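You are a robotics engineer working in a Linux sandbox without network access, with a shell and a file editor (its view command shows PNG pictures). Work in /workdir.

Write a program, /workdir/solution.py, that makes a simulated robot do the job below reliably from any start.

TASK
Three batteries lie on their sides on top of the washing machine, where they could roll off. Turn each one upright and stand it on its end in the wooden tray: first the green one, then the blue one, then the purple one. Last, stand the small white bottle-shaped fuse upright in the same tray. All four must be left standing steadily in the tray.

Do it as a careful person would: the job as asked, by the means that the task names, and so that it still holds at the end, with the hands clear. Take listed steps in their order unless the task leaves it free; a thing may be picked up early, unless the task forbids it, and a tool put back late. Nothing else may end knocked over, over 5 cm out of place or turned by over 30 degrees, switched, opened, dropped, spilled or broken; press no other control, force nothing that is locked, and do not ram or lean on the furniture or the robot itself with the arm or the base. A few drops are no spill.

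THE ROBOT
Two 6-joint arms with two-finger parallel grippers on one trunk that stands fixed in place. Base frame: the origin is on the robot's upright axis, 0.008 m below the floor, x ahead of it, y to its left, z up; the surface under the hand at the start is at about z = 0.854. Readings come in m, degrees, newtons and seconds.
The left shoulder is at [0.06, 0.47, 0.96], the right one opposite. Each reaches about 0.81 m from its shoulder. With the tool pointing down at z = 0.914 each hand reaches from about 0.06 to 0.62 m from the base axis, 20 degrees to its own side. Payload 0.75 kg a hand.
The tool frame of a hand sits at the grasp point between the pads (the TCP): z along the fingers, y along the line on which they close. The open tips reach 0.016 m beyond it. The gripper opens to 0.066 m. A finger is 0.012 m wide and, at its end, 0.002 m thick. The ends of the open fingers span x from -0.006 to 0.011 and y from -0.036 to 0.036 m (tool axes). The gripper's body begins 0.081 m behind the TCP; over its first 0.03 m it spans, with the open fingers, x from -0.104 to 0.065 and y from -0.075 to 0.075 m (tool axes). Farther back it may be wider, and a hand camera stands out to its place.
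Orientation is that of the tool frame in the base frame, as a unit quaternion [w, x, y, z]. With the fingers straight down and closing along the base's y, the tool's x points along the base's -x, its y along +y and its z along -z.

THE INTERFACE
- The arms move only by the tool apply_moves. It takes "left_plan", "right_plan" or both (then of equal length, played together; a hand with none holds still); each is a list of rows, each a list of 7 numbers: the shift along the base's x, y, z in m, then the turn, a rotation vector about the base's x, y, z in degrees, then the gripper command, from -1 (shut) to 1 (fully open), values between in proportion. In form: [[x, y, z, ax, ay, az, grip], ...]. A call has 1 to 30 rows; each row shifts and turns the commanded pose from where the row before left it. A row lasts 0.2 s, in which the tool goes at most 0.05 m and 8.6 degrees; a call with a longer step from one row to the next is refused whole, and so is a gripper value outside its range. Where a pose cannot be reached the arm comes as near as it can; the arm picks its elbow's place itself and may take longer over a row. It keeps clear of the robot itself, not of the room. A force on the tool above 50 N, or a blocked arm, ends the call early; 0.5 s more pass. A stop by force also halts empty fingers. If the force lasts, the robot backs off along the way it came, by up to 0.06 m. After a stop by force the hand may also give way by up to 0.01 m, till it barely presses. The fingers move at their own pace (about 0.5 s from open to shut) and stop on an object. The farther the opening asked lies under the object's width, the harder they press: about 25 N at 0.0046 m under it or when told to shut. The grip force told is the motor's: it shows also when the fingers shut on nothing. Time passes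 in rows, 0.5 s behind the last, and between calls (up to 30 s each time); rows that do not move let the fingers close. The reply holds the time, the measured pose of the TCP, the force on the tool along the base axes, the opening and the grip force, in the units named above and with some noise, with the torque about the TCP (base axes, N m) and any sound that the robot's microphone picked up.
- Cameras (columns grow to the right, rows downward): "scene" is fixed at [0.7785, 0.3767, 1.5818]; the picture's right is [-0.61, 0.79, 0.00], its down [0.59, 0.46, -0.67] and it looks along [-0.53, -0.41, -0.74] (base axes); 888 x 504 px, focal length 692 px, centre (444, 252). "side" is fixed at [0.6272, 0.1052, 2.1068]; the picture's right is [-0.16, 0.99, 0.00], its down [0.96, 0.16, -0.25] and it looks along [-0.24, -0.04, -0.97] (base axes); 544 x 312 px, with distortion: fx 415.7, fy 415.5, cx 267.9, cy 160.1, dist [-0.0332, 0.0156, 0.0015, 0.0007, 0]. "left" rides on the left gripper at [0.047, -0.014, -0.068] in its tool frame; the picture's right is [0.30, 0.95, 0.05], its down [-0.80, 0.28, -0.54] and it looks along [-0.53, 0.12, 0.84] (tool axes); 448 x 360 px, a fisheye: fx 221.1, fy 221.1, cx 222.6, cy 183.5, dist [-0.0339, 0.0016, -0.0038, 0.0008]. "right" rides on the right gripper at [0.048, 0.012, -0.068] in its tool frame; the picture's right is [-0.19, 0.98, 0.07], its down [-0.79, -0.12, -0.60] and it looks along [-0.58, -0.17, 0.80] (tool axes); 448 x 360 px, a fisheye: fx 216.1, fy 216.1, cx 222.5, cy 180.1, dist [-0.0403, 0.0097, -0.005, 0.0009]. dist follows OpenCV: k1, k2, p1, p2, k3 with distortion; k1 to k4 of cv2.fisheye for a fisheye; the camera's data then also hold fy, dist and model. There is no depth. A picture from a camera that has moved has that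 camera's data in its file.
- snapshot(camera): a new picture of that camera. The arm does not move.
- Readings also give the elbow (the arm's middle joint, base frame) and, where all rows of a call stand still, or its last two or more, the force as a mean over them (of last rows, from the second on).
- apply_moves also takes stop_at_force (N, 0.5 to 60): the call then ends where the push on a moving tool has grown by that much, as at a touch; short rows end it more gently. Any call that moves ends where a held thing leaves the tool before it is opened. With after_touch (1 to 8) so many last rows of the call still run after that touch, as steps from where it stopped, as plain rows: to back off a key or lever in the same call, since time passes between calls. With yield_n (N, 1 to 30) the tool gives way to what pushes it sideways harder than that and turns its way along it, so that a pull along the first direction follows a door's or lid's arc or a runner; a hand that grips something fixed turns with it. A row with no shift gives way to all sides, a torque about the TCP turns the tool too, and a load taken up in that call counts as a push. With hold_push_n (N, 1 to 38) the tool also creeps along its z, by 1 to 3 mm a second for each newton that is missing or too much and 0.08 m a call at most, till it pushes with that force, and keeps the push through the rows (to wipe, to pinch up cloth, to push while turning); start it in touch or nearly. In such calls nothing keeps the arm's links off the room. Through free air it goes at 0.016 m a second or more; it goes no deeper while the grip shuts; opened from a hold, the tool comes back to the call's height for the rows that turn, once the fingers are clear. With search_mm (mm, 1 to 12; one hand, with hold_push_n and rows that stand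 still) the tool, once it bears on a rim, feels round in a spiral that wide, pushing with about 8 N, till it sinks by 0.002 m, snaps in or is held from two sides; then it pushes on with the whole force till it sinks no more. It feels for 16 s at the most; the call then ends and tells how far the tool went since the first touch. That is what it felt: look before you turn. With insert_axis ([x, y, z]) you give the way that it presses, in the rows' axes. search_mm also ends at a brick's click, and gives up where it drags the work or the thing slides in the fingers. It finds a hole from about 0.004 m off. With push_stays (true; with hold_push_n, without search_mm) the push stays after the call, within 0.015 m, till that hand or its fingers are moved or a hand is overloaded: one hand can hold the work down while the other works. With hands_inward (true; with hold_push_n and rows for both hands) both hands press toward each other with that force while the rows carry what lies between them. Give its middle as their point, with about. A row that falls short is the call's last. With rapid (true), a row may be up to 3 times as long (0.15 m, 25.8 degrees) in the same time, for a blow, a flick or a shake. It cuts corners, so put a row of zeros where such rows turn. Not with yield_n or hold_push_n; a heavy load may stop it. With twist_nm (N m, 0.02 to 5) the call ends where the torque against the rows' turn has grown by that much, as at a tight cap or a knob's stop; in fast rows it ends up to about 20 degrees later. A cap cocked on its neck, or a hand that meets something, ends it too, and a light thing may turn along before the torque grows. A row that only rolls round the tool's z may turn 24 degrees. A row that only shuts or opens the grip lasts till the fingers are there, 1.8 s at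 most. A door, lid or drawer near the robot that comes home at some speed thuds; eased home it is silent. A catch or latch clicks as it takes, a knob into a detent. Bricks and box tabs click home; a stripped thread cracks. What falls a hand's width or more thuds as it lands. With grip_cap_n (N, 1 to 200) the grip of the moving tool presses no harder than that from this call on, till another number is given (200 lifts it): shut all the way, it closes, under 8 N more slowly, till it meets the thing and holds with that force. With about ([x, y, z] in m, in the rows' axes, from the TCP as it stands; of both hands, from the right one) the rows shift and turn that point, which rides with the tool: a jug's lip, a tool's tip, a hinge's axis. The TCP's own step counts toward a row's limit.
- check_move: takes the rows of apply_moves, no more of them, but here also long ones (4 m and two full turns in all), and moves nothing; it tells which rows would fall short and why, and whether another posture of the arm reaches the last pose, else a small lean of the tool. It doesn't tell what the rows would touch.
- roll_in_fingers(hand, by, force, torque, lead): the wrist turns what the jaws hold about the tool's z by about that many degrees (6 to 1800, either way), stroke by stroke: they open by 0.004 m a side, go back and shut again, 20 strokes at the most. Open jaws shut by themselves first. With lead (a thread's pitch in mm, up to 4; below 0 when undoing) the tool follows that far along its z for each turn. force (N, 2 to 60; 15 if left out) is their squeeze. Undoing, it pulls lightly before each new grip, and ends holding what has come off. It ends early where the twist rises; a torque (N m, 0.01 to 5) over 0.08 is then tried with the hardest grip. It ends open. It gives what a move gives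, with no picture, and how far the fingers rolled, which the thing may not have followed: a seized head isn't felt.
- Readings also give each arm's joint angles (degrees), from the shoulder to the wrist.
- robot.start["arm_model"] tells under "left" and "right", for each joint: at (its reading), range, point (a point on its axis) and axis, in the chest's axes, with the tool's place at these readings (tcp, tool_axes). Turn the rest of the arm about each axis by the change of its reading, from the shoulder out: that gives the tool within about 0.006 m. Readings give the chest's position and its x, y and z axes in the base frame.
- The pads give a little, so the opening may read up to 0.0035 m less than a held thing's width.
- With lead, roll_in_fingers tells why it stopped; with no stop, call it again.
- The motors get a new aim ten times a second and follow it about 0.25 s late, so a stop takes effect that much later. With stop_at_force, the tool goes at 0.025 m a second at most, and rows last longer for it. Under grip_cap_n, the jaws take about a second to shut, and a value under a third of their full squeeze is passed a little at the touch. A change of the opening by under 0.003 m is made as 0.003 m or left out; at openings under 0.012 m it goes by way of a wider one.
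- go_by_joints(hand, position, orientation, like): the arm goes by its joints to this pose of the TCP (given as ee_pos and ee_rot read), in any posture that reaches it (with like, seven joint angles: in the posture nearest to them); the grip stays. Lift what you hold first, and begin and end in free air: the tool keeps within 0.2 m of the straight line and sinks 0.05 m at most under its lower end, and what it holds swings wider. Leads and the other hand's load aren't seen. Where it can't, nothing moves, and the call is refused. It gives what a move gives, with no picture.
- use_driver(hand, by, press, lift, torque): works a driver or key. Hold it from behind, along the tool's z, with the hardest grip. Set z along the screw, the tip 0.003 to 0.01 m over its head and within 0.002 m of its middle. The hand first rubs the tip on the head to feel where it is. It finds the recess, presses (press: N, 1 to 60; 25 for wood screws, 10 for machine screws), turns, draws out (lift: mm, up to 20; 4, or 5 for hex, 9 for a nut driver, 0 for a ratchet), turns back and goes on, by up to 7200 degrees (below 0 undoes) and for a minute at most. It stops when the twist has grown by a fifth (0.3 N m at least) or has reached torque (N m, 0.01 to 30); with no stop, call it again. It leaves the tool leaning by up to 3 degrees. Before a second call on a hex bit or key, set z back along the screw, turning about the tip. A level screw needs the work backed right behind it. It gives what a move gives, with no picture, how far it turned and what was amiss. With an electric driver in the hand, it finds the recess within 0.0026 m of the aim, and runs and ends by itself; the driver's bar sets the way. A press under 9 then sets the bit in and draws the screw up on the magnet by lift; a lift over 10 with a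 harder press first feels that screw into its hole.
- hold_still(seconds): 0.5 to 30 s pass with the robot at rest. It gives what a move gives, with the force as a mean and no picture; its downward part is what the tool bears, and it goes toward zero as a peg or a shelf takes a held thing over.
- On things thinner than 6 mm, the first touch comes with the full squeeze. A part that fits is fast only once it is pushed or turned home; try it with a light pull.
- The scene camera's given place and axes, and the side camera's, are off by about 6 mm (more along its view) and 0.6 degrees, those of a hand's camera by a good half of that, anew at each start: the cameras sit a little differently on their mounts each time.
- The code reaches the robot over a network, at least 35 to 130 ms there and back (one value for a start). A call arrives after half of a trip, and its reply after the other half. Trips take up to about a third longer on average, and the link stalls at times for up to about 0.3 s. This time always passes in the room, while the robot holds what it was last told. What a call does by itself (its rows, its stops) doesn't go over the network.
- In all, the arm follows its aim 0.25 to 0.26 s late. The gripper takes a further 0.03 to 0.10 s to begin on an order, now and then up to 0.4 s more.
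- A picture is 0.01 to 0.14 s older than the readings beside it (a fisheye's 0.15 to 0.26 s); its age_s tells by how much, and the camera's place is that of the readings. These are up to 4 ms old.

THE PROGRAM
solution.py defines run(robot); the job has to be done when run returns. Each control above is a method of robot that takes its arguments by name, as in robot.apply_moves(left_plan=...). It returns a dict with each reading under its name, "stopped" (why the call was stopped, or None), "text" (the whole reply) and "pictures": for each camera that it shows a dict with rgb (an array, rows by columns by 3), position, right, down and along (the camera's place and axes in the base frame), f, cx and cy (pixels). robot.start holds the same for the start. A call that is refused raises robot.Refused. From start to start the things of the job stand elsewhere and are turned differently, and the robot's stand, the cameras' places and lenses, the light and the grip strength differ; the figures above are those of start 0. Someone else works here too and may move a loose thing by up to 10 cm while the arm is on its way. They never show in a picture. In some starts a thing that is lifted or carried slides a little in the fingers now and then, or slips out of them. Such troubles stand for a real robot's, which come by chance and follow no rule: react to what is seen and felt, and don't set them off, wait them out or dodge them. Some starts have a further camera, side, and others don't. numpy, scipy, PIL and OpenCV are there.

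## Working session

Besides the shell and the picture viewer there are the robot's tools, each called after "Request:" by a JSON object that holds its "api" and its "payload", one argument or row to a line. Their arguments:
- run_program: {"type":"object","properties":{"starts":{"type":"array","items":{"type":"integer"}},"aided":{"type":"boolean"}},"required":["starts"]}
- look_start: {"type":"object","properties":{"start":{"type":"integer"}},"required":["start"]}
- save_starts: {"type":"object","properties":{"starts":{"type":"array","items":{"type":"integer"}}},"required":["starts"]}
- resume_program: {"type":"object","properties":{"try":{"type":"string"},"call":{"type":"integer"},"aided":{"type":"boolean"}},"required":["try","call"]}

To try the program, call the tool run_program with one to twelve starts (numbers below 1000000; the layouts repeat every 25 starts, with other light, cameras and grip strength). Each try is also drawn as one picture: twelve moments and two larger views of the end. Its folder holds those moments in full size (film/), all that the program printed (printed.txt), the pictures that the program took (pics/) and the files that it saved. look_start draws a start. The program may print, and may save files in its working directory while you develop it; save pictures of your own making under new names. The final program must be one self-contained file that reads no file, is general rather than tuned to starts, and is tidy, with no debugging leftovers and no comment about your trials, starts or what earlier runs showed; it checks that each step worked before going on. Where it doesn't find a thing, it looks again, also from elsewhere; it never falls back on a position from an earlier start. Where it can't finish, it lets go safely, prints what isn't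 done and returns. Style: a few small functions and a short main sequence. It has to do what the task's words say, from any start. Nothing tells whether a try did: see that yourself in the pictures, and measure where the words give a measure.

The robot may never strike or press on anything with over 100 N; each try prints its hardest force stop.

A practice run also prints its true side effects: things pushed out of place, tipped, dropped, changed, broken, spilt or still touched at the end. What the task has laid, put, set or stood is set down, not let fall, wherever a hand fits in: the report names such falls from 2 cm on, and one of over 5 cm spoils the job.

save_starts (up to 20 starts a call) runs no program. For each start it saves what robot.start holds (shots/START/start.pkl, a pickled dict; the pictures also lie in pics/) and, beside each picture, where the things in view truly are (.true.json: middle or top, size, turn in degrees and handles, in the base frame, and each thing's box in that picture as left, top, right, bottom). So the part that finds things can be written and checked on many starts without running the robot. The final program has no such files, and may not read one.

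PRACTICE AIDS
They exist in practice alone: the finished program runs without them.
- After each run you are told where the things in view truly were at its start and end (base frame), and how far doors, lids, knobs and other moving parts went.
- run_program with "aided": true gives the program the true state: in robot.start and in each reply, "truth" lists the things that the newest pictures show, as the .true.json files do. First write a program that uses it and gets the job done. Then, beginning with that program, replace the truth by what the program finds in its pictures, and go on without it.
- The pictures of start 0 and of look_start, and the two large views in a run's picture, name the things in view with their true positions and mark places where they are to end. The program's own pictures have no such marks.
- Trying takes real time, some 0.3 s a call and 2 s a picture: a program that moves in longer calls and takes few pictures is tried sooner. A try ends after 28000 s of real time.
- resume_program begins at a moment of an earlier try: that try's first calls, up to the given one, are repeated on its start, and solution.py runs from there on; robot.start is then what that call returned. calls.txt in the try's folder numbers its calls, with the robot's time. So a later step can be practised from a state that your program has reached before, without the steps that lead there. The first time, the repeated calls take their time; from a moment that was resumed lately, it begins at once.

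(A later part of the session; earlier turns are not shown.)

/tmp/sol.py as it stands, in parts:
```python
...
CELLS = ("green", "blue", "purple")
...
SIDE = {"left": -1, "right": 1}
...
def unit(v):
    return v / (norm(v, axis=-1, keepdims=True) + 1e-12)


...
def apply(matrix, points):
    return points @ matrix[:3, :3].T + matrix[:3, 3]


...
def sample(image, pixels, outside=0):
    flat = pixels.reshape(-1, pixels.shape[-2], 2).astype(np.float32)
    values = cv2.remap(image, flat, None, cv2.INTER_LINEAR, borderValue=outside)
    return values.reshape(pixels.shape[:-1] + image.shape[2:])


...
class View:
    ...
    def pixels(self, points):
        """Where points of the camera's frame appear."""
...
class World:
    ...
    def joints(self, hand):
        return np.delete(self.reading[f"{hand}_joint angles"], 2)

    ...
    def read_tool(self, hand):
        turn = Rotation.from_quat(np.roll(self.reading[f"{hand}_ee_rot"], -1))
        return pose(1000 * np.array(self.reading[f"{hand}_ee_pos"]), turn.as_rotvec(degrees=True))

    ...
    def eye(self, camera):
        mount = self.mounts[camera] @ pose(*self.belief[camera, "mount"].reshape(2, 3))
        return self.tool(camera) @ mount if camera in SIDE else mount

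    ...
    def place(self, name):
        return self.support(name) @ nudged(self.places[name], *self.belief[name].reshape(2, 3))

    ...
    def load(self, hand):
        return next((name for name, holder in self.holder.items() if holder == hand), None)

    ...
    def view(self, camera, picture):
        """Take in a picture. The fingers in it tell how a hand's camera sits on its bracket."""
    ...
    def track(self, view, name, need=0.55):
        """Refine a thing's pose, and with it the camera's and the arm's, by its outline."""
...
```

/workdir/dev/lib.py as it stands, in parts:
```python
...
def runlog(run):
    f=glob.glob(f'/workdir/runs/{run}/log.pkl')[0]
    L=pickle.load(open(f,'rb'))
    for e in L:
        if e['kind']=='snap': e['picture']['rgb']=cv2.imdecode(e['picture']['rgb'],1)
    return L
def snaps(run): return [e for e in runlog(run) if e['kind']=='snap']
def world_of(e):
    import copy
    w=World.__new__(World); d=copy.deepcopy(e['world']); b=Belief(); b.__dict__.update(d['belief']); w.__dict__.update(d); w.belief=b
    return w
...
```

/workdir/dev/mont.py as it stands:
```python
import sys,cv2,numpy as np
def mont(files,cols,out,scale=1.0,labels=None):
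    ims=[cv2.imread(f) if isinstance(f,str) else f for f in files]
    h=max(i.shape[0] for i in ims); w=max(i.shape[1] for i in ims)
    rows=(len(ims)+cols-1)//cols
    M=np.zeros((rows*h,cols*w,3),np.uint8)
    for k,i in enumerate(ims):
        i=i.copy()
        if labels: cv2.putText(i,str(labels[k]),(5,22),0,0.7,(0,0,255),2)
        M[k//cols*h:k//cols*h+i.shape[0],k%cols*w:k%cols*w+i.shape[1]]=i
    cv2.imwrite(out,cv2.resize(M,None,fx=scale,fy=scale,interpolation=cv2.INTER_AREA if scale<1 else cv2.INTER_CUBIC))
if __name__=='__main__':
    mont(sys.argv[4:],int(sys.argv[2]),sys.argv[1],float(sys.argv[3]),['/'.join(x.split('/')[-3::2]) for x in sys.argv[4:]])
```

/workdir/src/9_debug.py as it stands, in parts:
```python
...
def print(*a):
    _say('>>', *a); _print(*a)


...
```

View /workdir/pics/a.png

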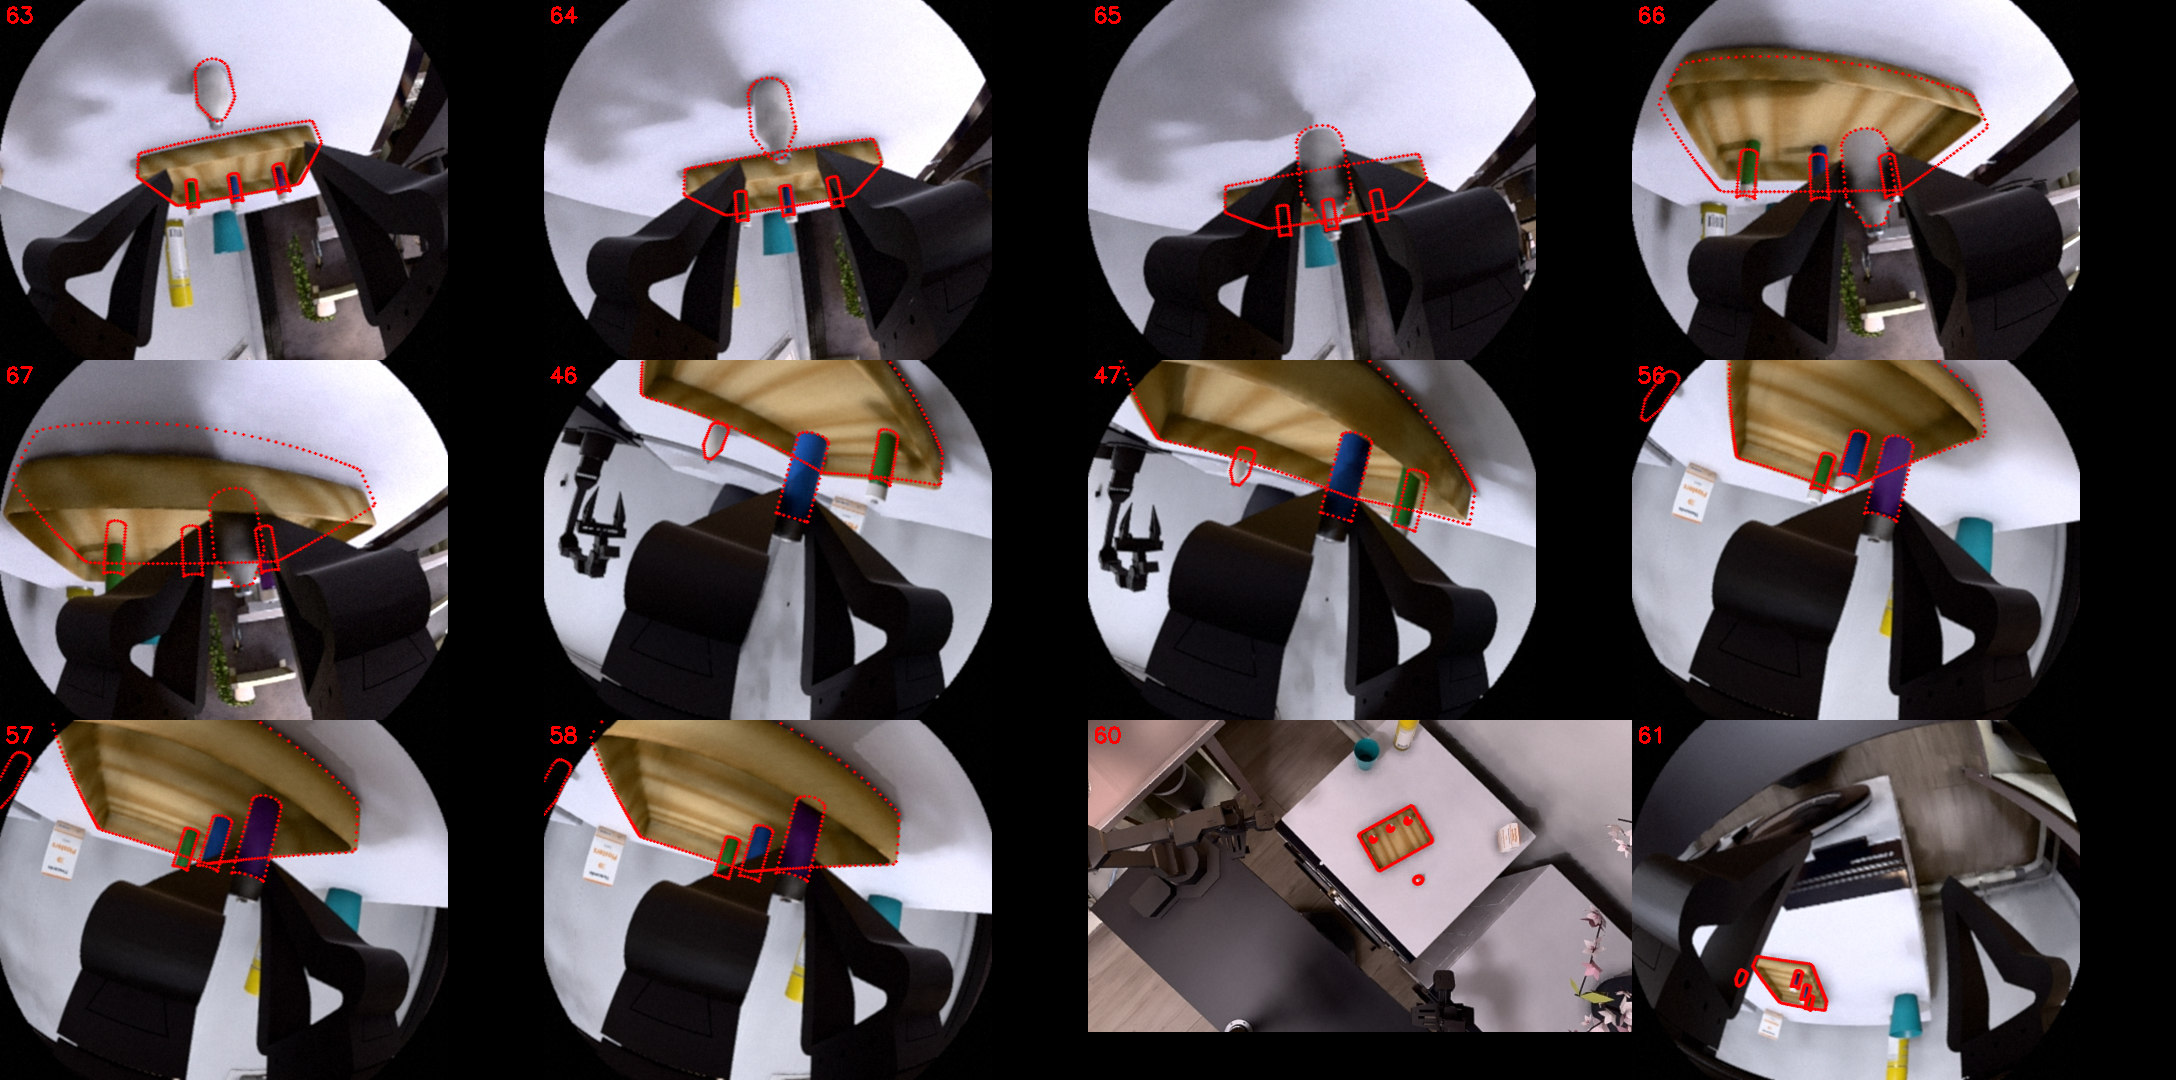

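View /workdir/pics/b.png

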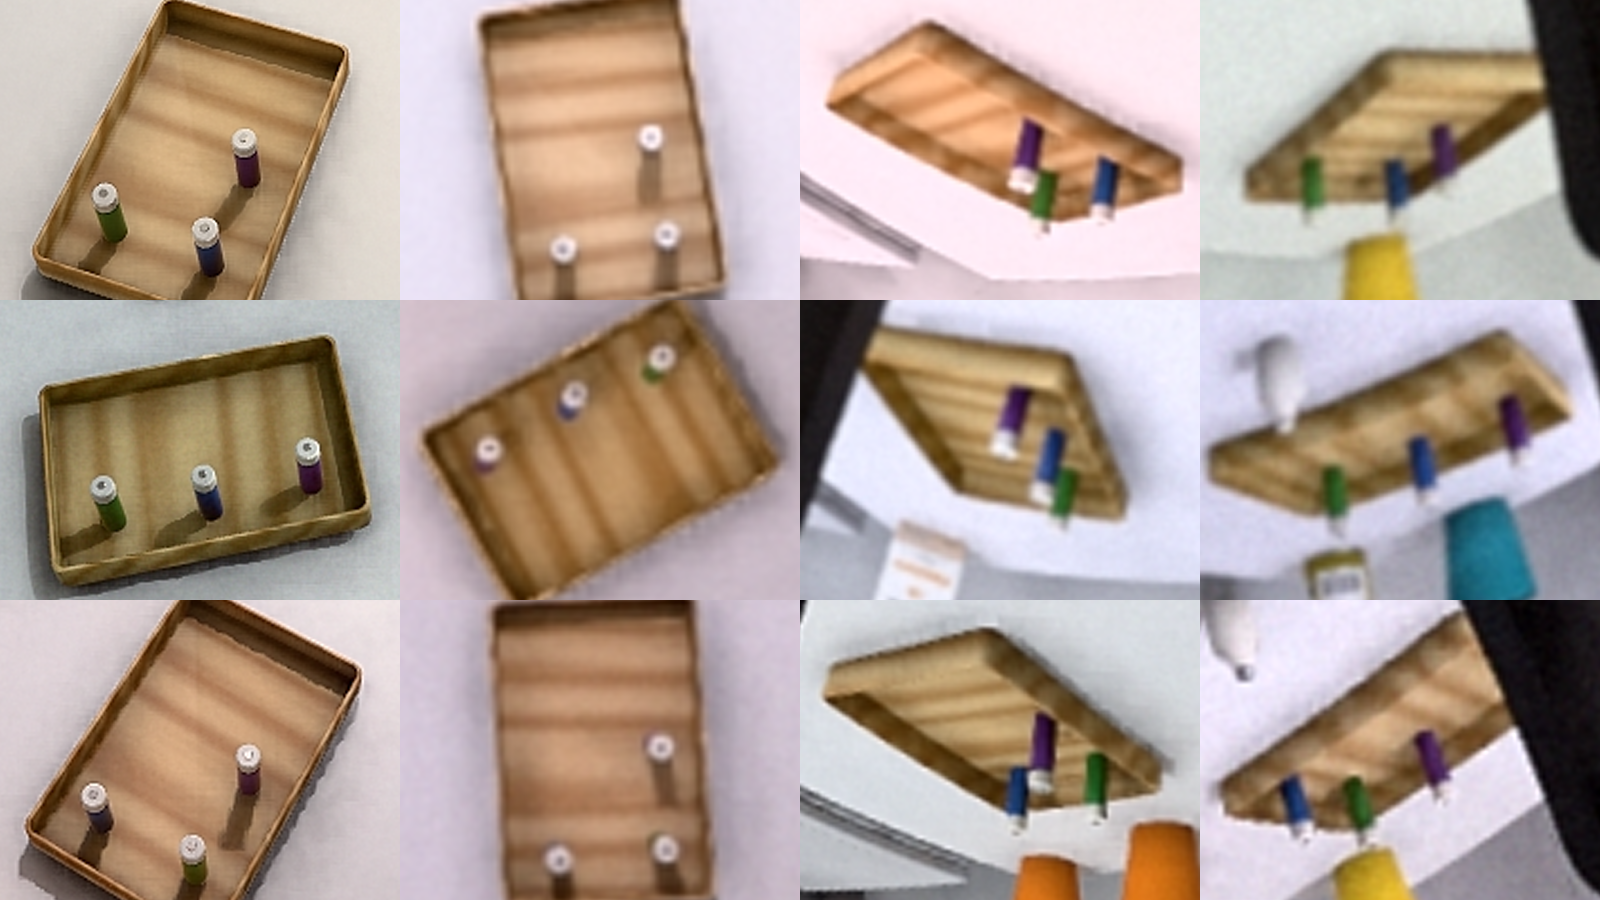

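```bash
cd /workdir/dev && cat > t11.py <<'E'
from lib import *
L=runlog('007_start1'); M=[e for e in L if e['kind']=='move']
for e in M[-7:]:
    r=e['reply']; k=list(e['args'])[0]; rows=np.array(e['args'][k]); print(r['time'],k,len(rows),rows[:,:3].sum(0)*1000,rows[:,3:6].sum(0),np.array(r['right_ee_pos'])*1000,r['right_joint angles'],r['right_wrist_force'])
print(M[-2]['reply']['text'])
print([k for k in M[-1]['reply']])
for run in ('007_start0','007_start1','007_start2'):
    for e in snaps(run):
        if e['where']=='set_down':
            w=world_of(e); print(run,w.joints(e['camera']))
E
python3 t11.py; tail -22 ../runs/007_start1/calls.txt | cut -c1-150
```

```text
241.8 right_plan 5 [  0.4   1.4 -33.7] [ -1.7   0.6  -0.0] [521.1  -6.1 887.0] [36.4, 67.8, 0.0, 15.6, 30.4, 81.8, -64.4] [-11.7, -10.1, 3.3]
242.9 right_plan 2 [  0.7   0.6  -8.0] [ -0.2   0.1   0.0] [522.1  -4.2 884.9] [36.4, 68.9, 0.0, 13.8, 30.5, 82.0, -64.2] [-8.8, -6.4, 7.1]
243.9 right_plan 2 [  1.4  -2.9  -5.8] [ -0.4   0.4  -0.2] [523.6  -2.8 889.4] [36.3, 68.8, 0.0, 13.5, 31.1, 81.7, -64.4] [-5.0, -3.7, 10.1]
247.9 left_plan 11 [168.1 -192.7 -50.0] [-10.6 -13.9  -3.9] [521.8  -3.9 884.1] [36.3, 69.7, 0.0, 12.4, 31.0, 82.5, -64.0] [1.0, 0.0, 8.8]
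250.9 left_plan 11 [-167.1 191.6  45.8] [ 11.1  12.8   2.5] [522.1  -3.6 883.8] [36.3, 69.8, 0.0, 12.4, 31.1, 82.4, -63.9] [2.3, 1.5, 10.8]
254.9 left_plan 11 [168.3 -190.7 -45.8] [-11.1 -12.8  -2.6] [522.2  -3.5 883.7] [36.3, 69.8, 0.0, 12.6, 31.2, 82.3, -63.8] [2.1, 1.7, 9.9]
257.9 left_plan 11 [-168.3 190.3  46.1] [ 10.9  12.5   2.5] [522.2  -3.4 883.7] [36.3, 69.7, 0.0, 12.6, 31.2, 82.2, -63.8] [3.2, 1.9, 10.0]
time: 254.9
left_ee_pos: [0.4084, 0.165, 0.9542]
left_ee_rot: [0.15, 0.381, 0.911, -0.04]
left_wrist_force: [-11.7, 11.6, -1.7]
left_moment: [0.16, 0.32, 0.01]
left_finger_gap: 0.0661
left_gripper_force: 0.1
left_joint angles: [41.8, 11.5, 0.0, 97.5, -1.6, 53.2, -2.9]
left_elbow: [0.1482, 0.3911, 1.2421]
right_ee_pos: [0.5222, -0.0035, 0.8837]
right_ee_rot: [-0.189, 0.731, -0.613, -0.23]
right_wrist_force: [2.1, 1.7, 9.9]
right_moment: [-0.41, 0.45, 0.15]
right_finger_gap: 0.0204
right_gripper_force: 33.2
right_joint angles: [36.3, 69.8, 0.0, 12.6, 31.2, 82.3, -63.8]
right_elbow: [0.3039, -0.2911, 1.0078]
left joints allow a turn about the tool's z of: [170.0, -170.0]
chest position: [-0.0002, -0.0, 0.9601]
chest axes: [[1.0, 0.0, 0.0002], [0.0, 1.0, 0.0], [-0.0002, 0.0, 1.0]]
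['stopped', 'text', 'time', 'left_ee_pos', 'left_ee_rot', 'left_wrist_force', 'left_moment', 'left_finger_gap', 'left_gripper_force', 'left_joint angles', 'left_elbow', 'right_ee_pos', 'right_ee_rot', 'right_wrist_force', 'right_moment', 'right_finger_gap', 'right_gripper_force', 'right_joint angles', 'right_elbow', "left joints allow a turn about the tool's z of", 'chest position', 'chest axes', 'truth']
007_start0 [ 49.1  49.5  60.9 -65.2  45.6  92.1]
007_start0 [ 26.8  36.4  79.4  50.3  33.1 -66.3]
007_start0 [ 29.0  31.9  88.1  60.6  36.2 -81.1]
007_start1 [ 34.8  33.5  78.3 -15.1  77.7 -53.6]
007_start1 [ 46.5  48.6  61.8 -63.0  34.1  75.7]
007_start1 [ 26.5  42.6  73.9  69.8  46.2 -102.0]
007_start1 [ 54.2  32.7  86.4 -60.8  44.6  90.1]
007_start2 [ 28.2  45.9  62.8  47.9  50.8 -78.9]
007_start2 [ 36.4  46.0  67.7  65.3  29.9 -81.9]
007_start2 [ 27.6  43.5  67.4  50.1  64.5 -95.3]
161 240.0 s apply_moves
162 240.1 s snapshot
163 241.8 s apply_moves
164 242.9 s apply_moves
165 243.9 s apply_moves
166 243.9 s snapshot
167 244.2 s snapshot
168 244.3 s snapshot
169 244.4 s snapshot
170 244.6 s snapshot
171 247.9 s apply_moves
172 247.9 s snapshot
173 250.9 s apply_moves
174 250.9 s snapshot
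175 251.2 s snapshot
176 251.3 s snapshot
177 251.4 s snapshot
178 251.6 s snapshot
179 254.9 s apply_moves
180 255.0 s snapshot
181 257.9 s apply_moves
182 258.0 s snapshot
```

```bash
cd /workdir/dev && cat >> lib.py <<'E'
def true_near(e,p,kind):
    c=[t for t in e['truth'] or [] if kind in t['name'] and 'centre' in t]
    return min(c,key=lambda t:norm(np.array(t['centre'])*1000-p)) if c else None
E
cat > t12.py <<'E'
from lib import *
for run in sys.argv[1:]:
    S=snaps(run)
    for i,e in enumerate(S):
        w=world_of(e); h=e['camera']
        if h in SIDE and w.load(h):
            n=w.load(h); v=w.view(h,e['picture']); o=[]
            for k in range(2):
                p=apply(w.place(n),np.array([0,0,5.8])); t=true_near(e,p,'fuse' if n=='fuse' else 'cell'); tr=true_near(e,p,'tray')
                if t and tr: o.append(p-np.array(t['centre'])*1000-(w.place('tray')[:3,3]+[0,0,12.4]-np.array(tr['centre'])*1000))
                w.track(v,'tray',0.4)
            print(run[-2:],i,n[0],e['where'][-5:],w.joints(h)[[1,2,4]],*o,t and (t['tilt'],round(1000*(t['foot_top_z'][0]-tr['foot_top_z'][0])-4) if tr else None))
E
python3 t12.py 007_start1 007_start0 007_start2
```

```text
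t1 25 g _load [ 26.4  87.4  54.0] [ -1.0  -1.2  -0.6] [ -0.5  -1.3  -0.5] (5, 11)
t1 26 g _load [ 32.3  73.6  85.5] [ -0.5  -0.5  -0.9] [ -0.4  -0.9  -0.6] (6, 32)
t1 27 g _load [ 33.1  78.2  78.8] [ -0.3  -1.6  -1.7] [ -0.2  -1.6  -1.6] (5, 1)
t1 28 g _down [ 33.5  78.3  77.7] [ -0.7  -1.0  -1.1] [ -0.7  -0.8  -1.3] (4, -2)
t1 35 g _load [ 21.8  99.2  56.9] [ -0.1   0.2  -0.8] [ -0.1   0.2  -0.8] (2, 13)
t1 36 g _load [ 46.0  59.6  35.9] [  0.3  -0.8   1.1] [  0.1   0.1  -1.3] (86, 30)
t1 37 g _load [ 48.2  61.9  34.4] [  0.0  -0.0  -0.9] [  0.2   0.1  -1.1] (88, 4)
t1 38 g _down [ 48.6  61.8  34.1] [  1.4  -0.2  -1.3] [  1.4  -0.2  -1.5] (87, 0)
t1 45 b _load [ 33.5  79.7  61.4] [ -0.2   1.4  -0.2] [  0.5   1.4  -0.7] (1, 11)
t1 46 b _load [ 41.7  66.7  52.9] [ -0.4  -2.1  -0.3] [ -1.9  -2.8  -2.6] (87, 39)
t1 47 b _load [ 42.2  73.4  46.3] [ -1.7  -3.0  -1.1] [  0.2  -2.9  -0.4] (88, 6)
t1 48 b _down [ 42.6  73.9  46.2] [ -0.7  -3.8   0.0] [ -0.3  -3.8  -0.0] (89, 3)
t1 55 p _load [ 14.4 117.0  27.5] [ -0.4   0.3  -0.5] [ -0.2   0.1  -0.3] (1, 14)
t1 56 p _load [ 30.5  80.9  48.9] [ -0.1  -0.2   0.4] [  0.1   0.7  -0.6] (87, 33)
t1 57 p _load [ 32.2  86.7  44.5] [  1.6   0.1  -0.5] [  2.1  -0.4  -0.5] (92, 6)
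t1 58 p _down [ 32.7  86.4  44.6] [  2.7  -0.3  -0.6] [  3.0  -0.5  -0.7] (90, 0)
t1 65 f _load [ 31.2  84.0  43.6] [  0.1   1.0  -0.2] [ -0.6   0.6  -2.1] (1, 12)
t1 66 f _load [ 64.8  17.2  82.3] [  2.0   3.4   2.0] [  2.8   3.8   9.3] (1, 27)
t1 67 f _load [ 68.8  13.5  81.7] [  2.1   4.1  12.4] [  2.1   4.1  12.4] (1, 1)
t1 71 f urvey [ 68.8  13.5  81.7] [  2.1   4.1  12.4] [  2.1   4.1  12.4] (1, 1)
t1 73 f _load [ 69.8  12.4  82.4] [  0.7   2.7   7.8] [  0.7   2.7   7.8] (1, 1)
t1 77 f urvey [ 69.8  12.4  82.4] [  0.7   2.7   7.8] [  0.7   2.7   7.8] (1, 1)
t1 79 f _load [ 69.7  12.6  82.2] [  1.7   2.8   7.7] [  1.7   2.8   7.7] (1, 1)
t0 20 g _load [ 29.5  86.3  78.1] [ -2.2  -0.5  -0.6] [ -2.8  -0.1  -1.8] (0, 15)
t0 21 g _load [ 48.8  55.4  50.6] [ -1.5   1.7  -0.6] [ -1.7   1.9  -1.0] (89, 34)
t0 22 g _load [ 49.4  61.0  45.4] [ -0.9   2.0  -0.2] [ -1.1   1.3  -0.6] (90, 5)
t0 23 g _down [ 49.5  60.9  45.6] [ -0.6   0.5  -1.5] [ -0.4   0.1  -1.0] (89, 2)
t0 30 b _load [ 22.3 104.2  51.9] [ -2.6  -1.5  -0.2] [ -2.7  -1.3  -1.2] (1, 14)
t0 31 b _load [ 34.8  73.2  39.9] [ -1.2   0.5  -2.0] [ -1.9  -1.0  -1.6] (85, 34)
t0 32 b _load [ 36.0  79.2  33.3] [ -1.9  -0.9  -1.6] [ -0.5  -0.8  -0.0] (89, 4)
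t0 33 b _down [ 36.4  79.4  33.1] [ -0.5  -0.7   0.1] [ -0.8  -0.7  -0.6] (89, 0)
t0 40 p _load [ 22.5 104.0  30.8] [ -0.8   0.2  -0.5] [ -0.7   0.4  -1.0] (1, 13)
t0 41 p _load [ 29.9  82.0  42.8] [ -1.5  -0.4  -0.5] [ -1.6  -1.2  -0.6] (87, 35)
t0 42 p _load [ 31.4  87.3  36.7] [ -1.7  -1.3  -0.1] [ -1.1  -1.0  -0.1] (91, 7)
t0 43 p _down [ 31.9  88.1  36.2] [ -0.6  -1.5  -1.1] [ -0.6  -1.6  -1.0] (91, 0)
t2 20 g _load [ 11.1 123.5  32.3] [  0.0  -0.5  -0.4] [  0.0  -0.4  -0.5] (1, 17)
t2 21 g _load [ 44.7  58.1  57.0] [  0.9  -3.2   1.5] [ -0.8  -2.8  -1.4] (88, 29)
t2 22 g _load [ 45.4  62.2  51.8] [ -0.5  -2.4  -0.7] [ -0.4  -2.5  -0.7] (90, 7)
t2 23 g _down [ 45.9  62.8  50.8] [ -0.5  -3.5  -1.0] [ -0.4  -3.7  -0.9] (90, 0)
t2 30 b _load [ 24.4  95.1  60.3] [  1.7  -0.4  -0.7] [  1.6  -0.2  -0.4] (0, 15)
t2 31 b _load [ 44.0  63.2  36.7] [  0.2  -1.1  -1.6] [ -0.6   0.4  -0.6] (86, 36)
t2 32 b _load [ 44.9  68.6  30.3] [ -0.6   1.3  -1.1] [ -0.5   1.6  -0.3] (87, 5)
t2 33 b _down [ 46.0  67.7  29.9] [ -1.2   1.5  -0.3] [ -0.9   1.3  -0.7] (88, 1)
t2 40 p _load [ 17.0 114.4  20.8] [  0.2   0.7  -0.2] [  0.0   0.4  -0.4] (1, 15)
t2 41 p _load [ 42.1  61.8  69.3] [  0.6  -2.4   1.1] [ -0.6  -2.4  -0.9] (87, 33)
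t2 42 p _load [ 43.3  66.2  65.1] [ -0.7  -2.5  -0.5] [ -0.3  -3.3  -0.2] (89, 6)
t2 43 p _down [ 43.5  67.4  64.5] [  0.1  -3.9  -0.1] [ -0.0  -4.0  -0.1] (90, 0)
```

```bash
cd /workdir/dev && cat > t13.py <<'E'
from lib import *
for run in sys.argv[1:]:
    S=snaps(run); o={}; last=None
    for i,e in enumerate(S):
        w=world_of(e); h=e['camera']
        if h in SIDE:
            d=norm((w.read_tool(h)@w.mounts[h])[:3,3]-1000*np.array(e['picture']['position'])); o.setdefault(e['where'],[]).append(d)
        f=[t['centre'] for t in e['truth'] if 'fuse' in t['name']]
        if f and f!=last and not w.holder: print(i,e['where'],h,f); last=f
    for k,v in o.items(): print(run,k,np.sort(v)[::-1][:8])
for run,i in (('007_start0',47),('007_start1',62),('007_start2',47)):
    S=snaps(run); w=world_of(S[i]); V=[w.view(e['camera'],e['picture']) for e in S[i-3:i+1]]
    for n in CELLS:
        for v in V[:1]+V[2:]:
            M=inv(w.eye(v.camera))@w.place(n); a,c=M[:3,2:].T; tow=np.cross(unit(np.cross(c,a)),a)
            print(n[0],v.camera[0],*cv2.cvtColor(sample(v.rgb,v.pixels(c+7*tow+np.outer([-12,0,12],a)))[None],cv2.COLOR_RGB2HSV)[0]*[1,100,100],end=' ')
        print()
E
python3 t13.py 007_start0 007_start1 007_start2 | sed -E 's/([0-9]{2})\.[0-9]/\1/g; s/  +/ /g'
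```

```text
0 survey scene [[0.347, -0.089, 0.875]]
007_start0 survey [ 1.1 0.4 0.3 0.3 0.3 0.3 0.3 0.2]
007_start0 calibrate [ 1.0 0.6 0.6 0.5 0.5 0.5 0.3 0.3]
007_start0 pick [ 1.1 0.8 0.6 0.3 0.2 0.2]
007_start0 set_down/check_load [ 0.7 0.5 0.4 0.4 0.3 0.3 0.2 0.2]
007_start0 set_down [ 0.5 0.3 0.2]
0 survey scene [[0.495, -0.097, 0.876]]
007_start1 survey [ 4.8 1.2 1.2 0.8 0.6 0.6 0.5 0.5]
007_start1 calibrate [ 0.9 0.8 0.6 0.5 0.5 0.4 0.3 0.3]
007_start1 pick [ 1.0 0.6 0.5 0.5 0.4 0.4 0.3 0.3]
007_start1 set_down/check_load [ 2.0 1.7 0.7 0.7 0.6 0.5 0.5 0.5]
007_start1 set_down [ 0.6 0.5 0.5 0.4]
0 survey scene [[0.402, -0.052, 0.871]]
10 calibrate right [[0.42, -0.146, 0.871]]
007_start2 survey [ 1.3 1.3 1.0 0.9 0.8 0.5 0.4 0.4]
007_start2 calibrate [ 1.2 0.8 0.8 0.8 0.7 0.7 0.5 0.5]
007_start2 pick [ 2.3 1.3 0.8 0.7 0.5 0.5 0.5 0.4]
007_start2 set_down/check_load [ 0.7 0.6 0.5 0.5 0.4 0.4 0.3 0.3]
007_start2 set_down [ 0.4 0.3 0.2]
g s [ 56 90 18] [ 69 83 22] [ 72 80 25] g l [ 76 75 29] [ 89 68 36] [ 93 63 40] g r [ 84 69 32] [ 94 57 43] [ 99 44 48] 
b s [ 2.8 62 10] [311 32 13] [239 40 22] b l [ 17 21 56] [219 66 37] [217 65 44] b r [226 30 29] [218 57 36] [219 41 42] 
p s [342 66 19] [326 58 23] [318 57 25] p l [ 3.1 33 57] [288 58 35] [284 54 41] p r [328 43 30] [301 42 33] [293 42 33] 
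g s [ 58 91 19] [ 65 89 22] [ 76 79 26] g l [ 96 74 36] [104 67 43] [106 41 50] g r [ 85 70 39] [100 66 46] [107 53 49] 
b s [ 21 77 10] [298 33 12] [238 47 23] b l [222 65 34] [220 62 46] [219 51 50] b r [224 50 39] [219 64 53] [218 61 58] 
p s [350 68 18] [321 66 24] [311 63 28] p l [ 13 34 46] [299 64 26] [291 48 37] p r [326 56 27] [297 59 33] [286 51 41] 
g s [ 47 89 23] [ 55 94 25] [ 60 86 27] g l [104 79 28] [111 71 34] [118 59 39] g r [ 80 80 28] [ 96 70 36] [ 98 65 38] 
b s [ 5.0 45 16] [337 29 18] [274 26 22] b l [218 73 40] [216 74 43] [216 72 46] b r [ 24 28 50] [218 71 38] [216 68 48] 
p s [354 53 26] [345 52 29] [342 45 33] p l [293 67 26] [286 62 35] [281 57 41] p r [325 53 29] [303 55 32] [305 55 33] 
```

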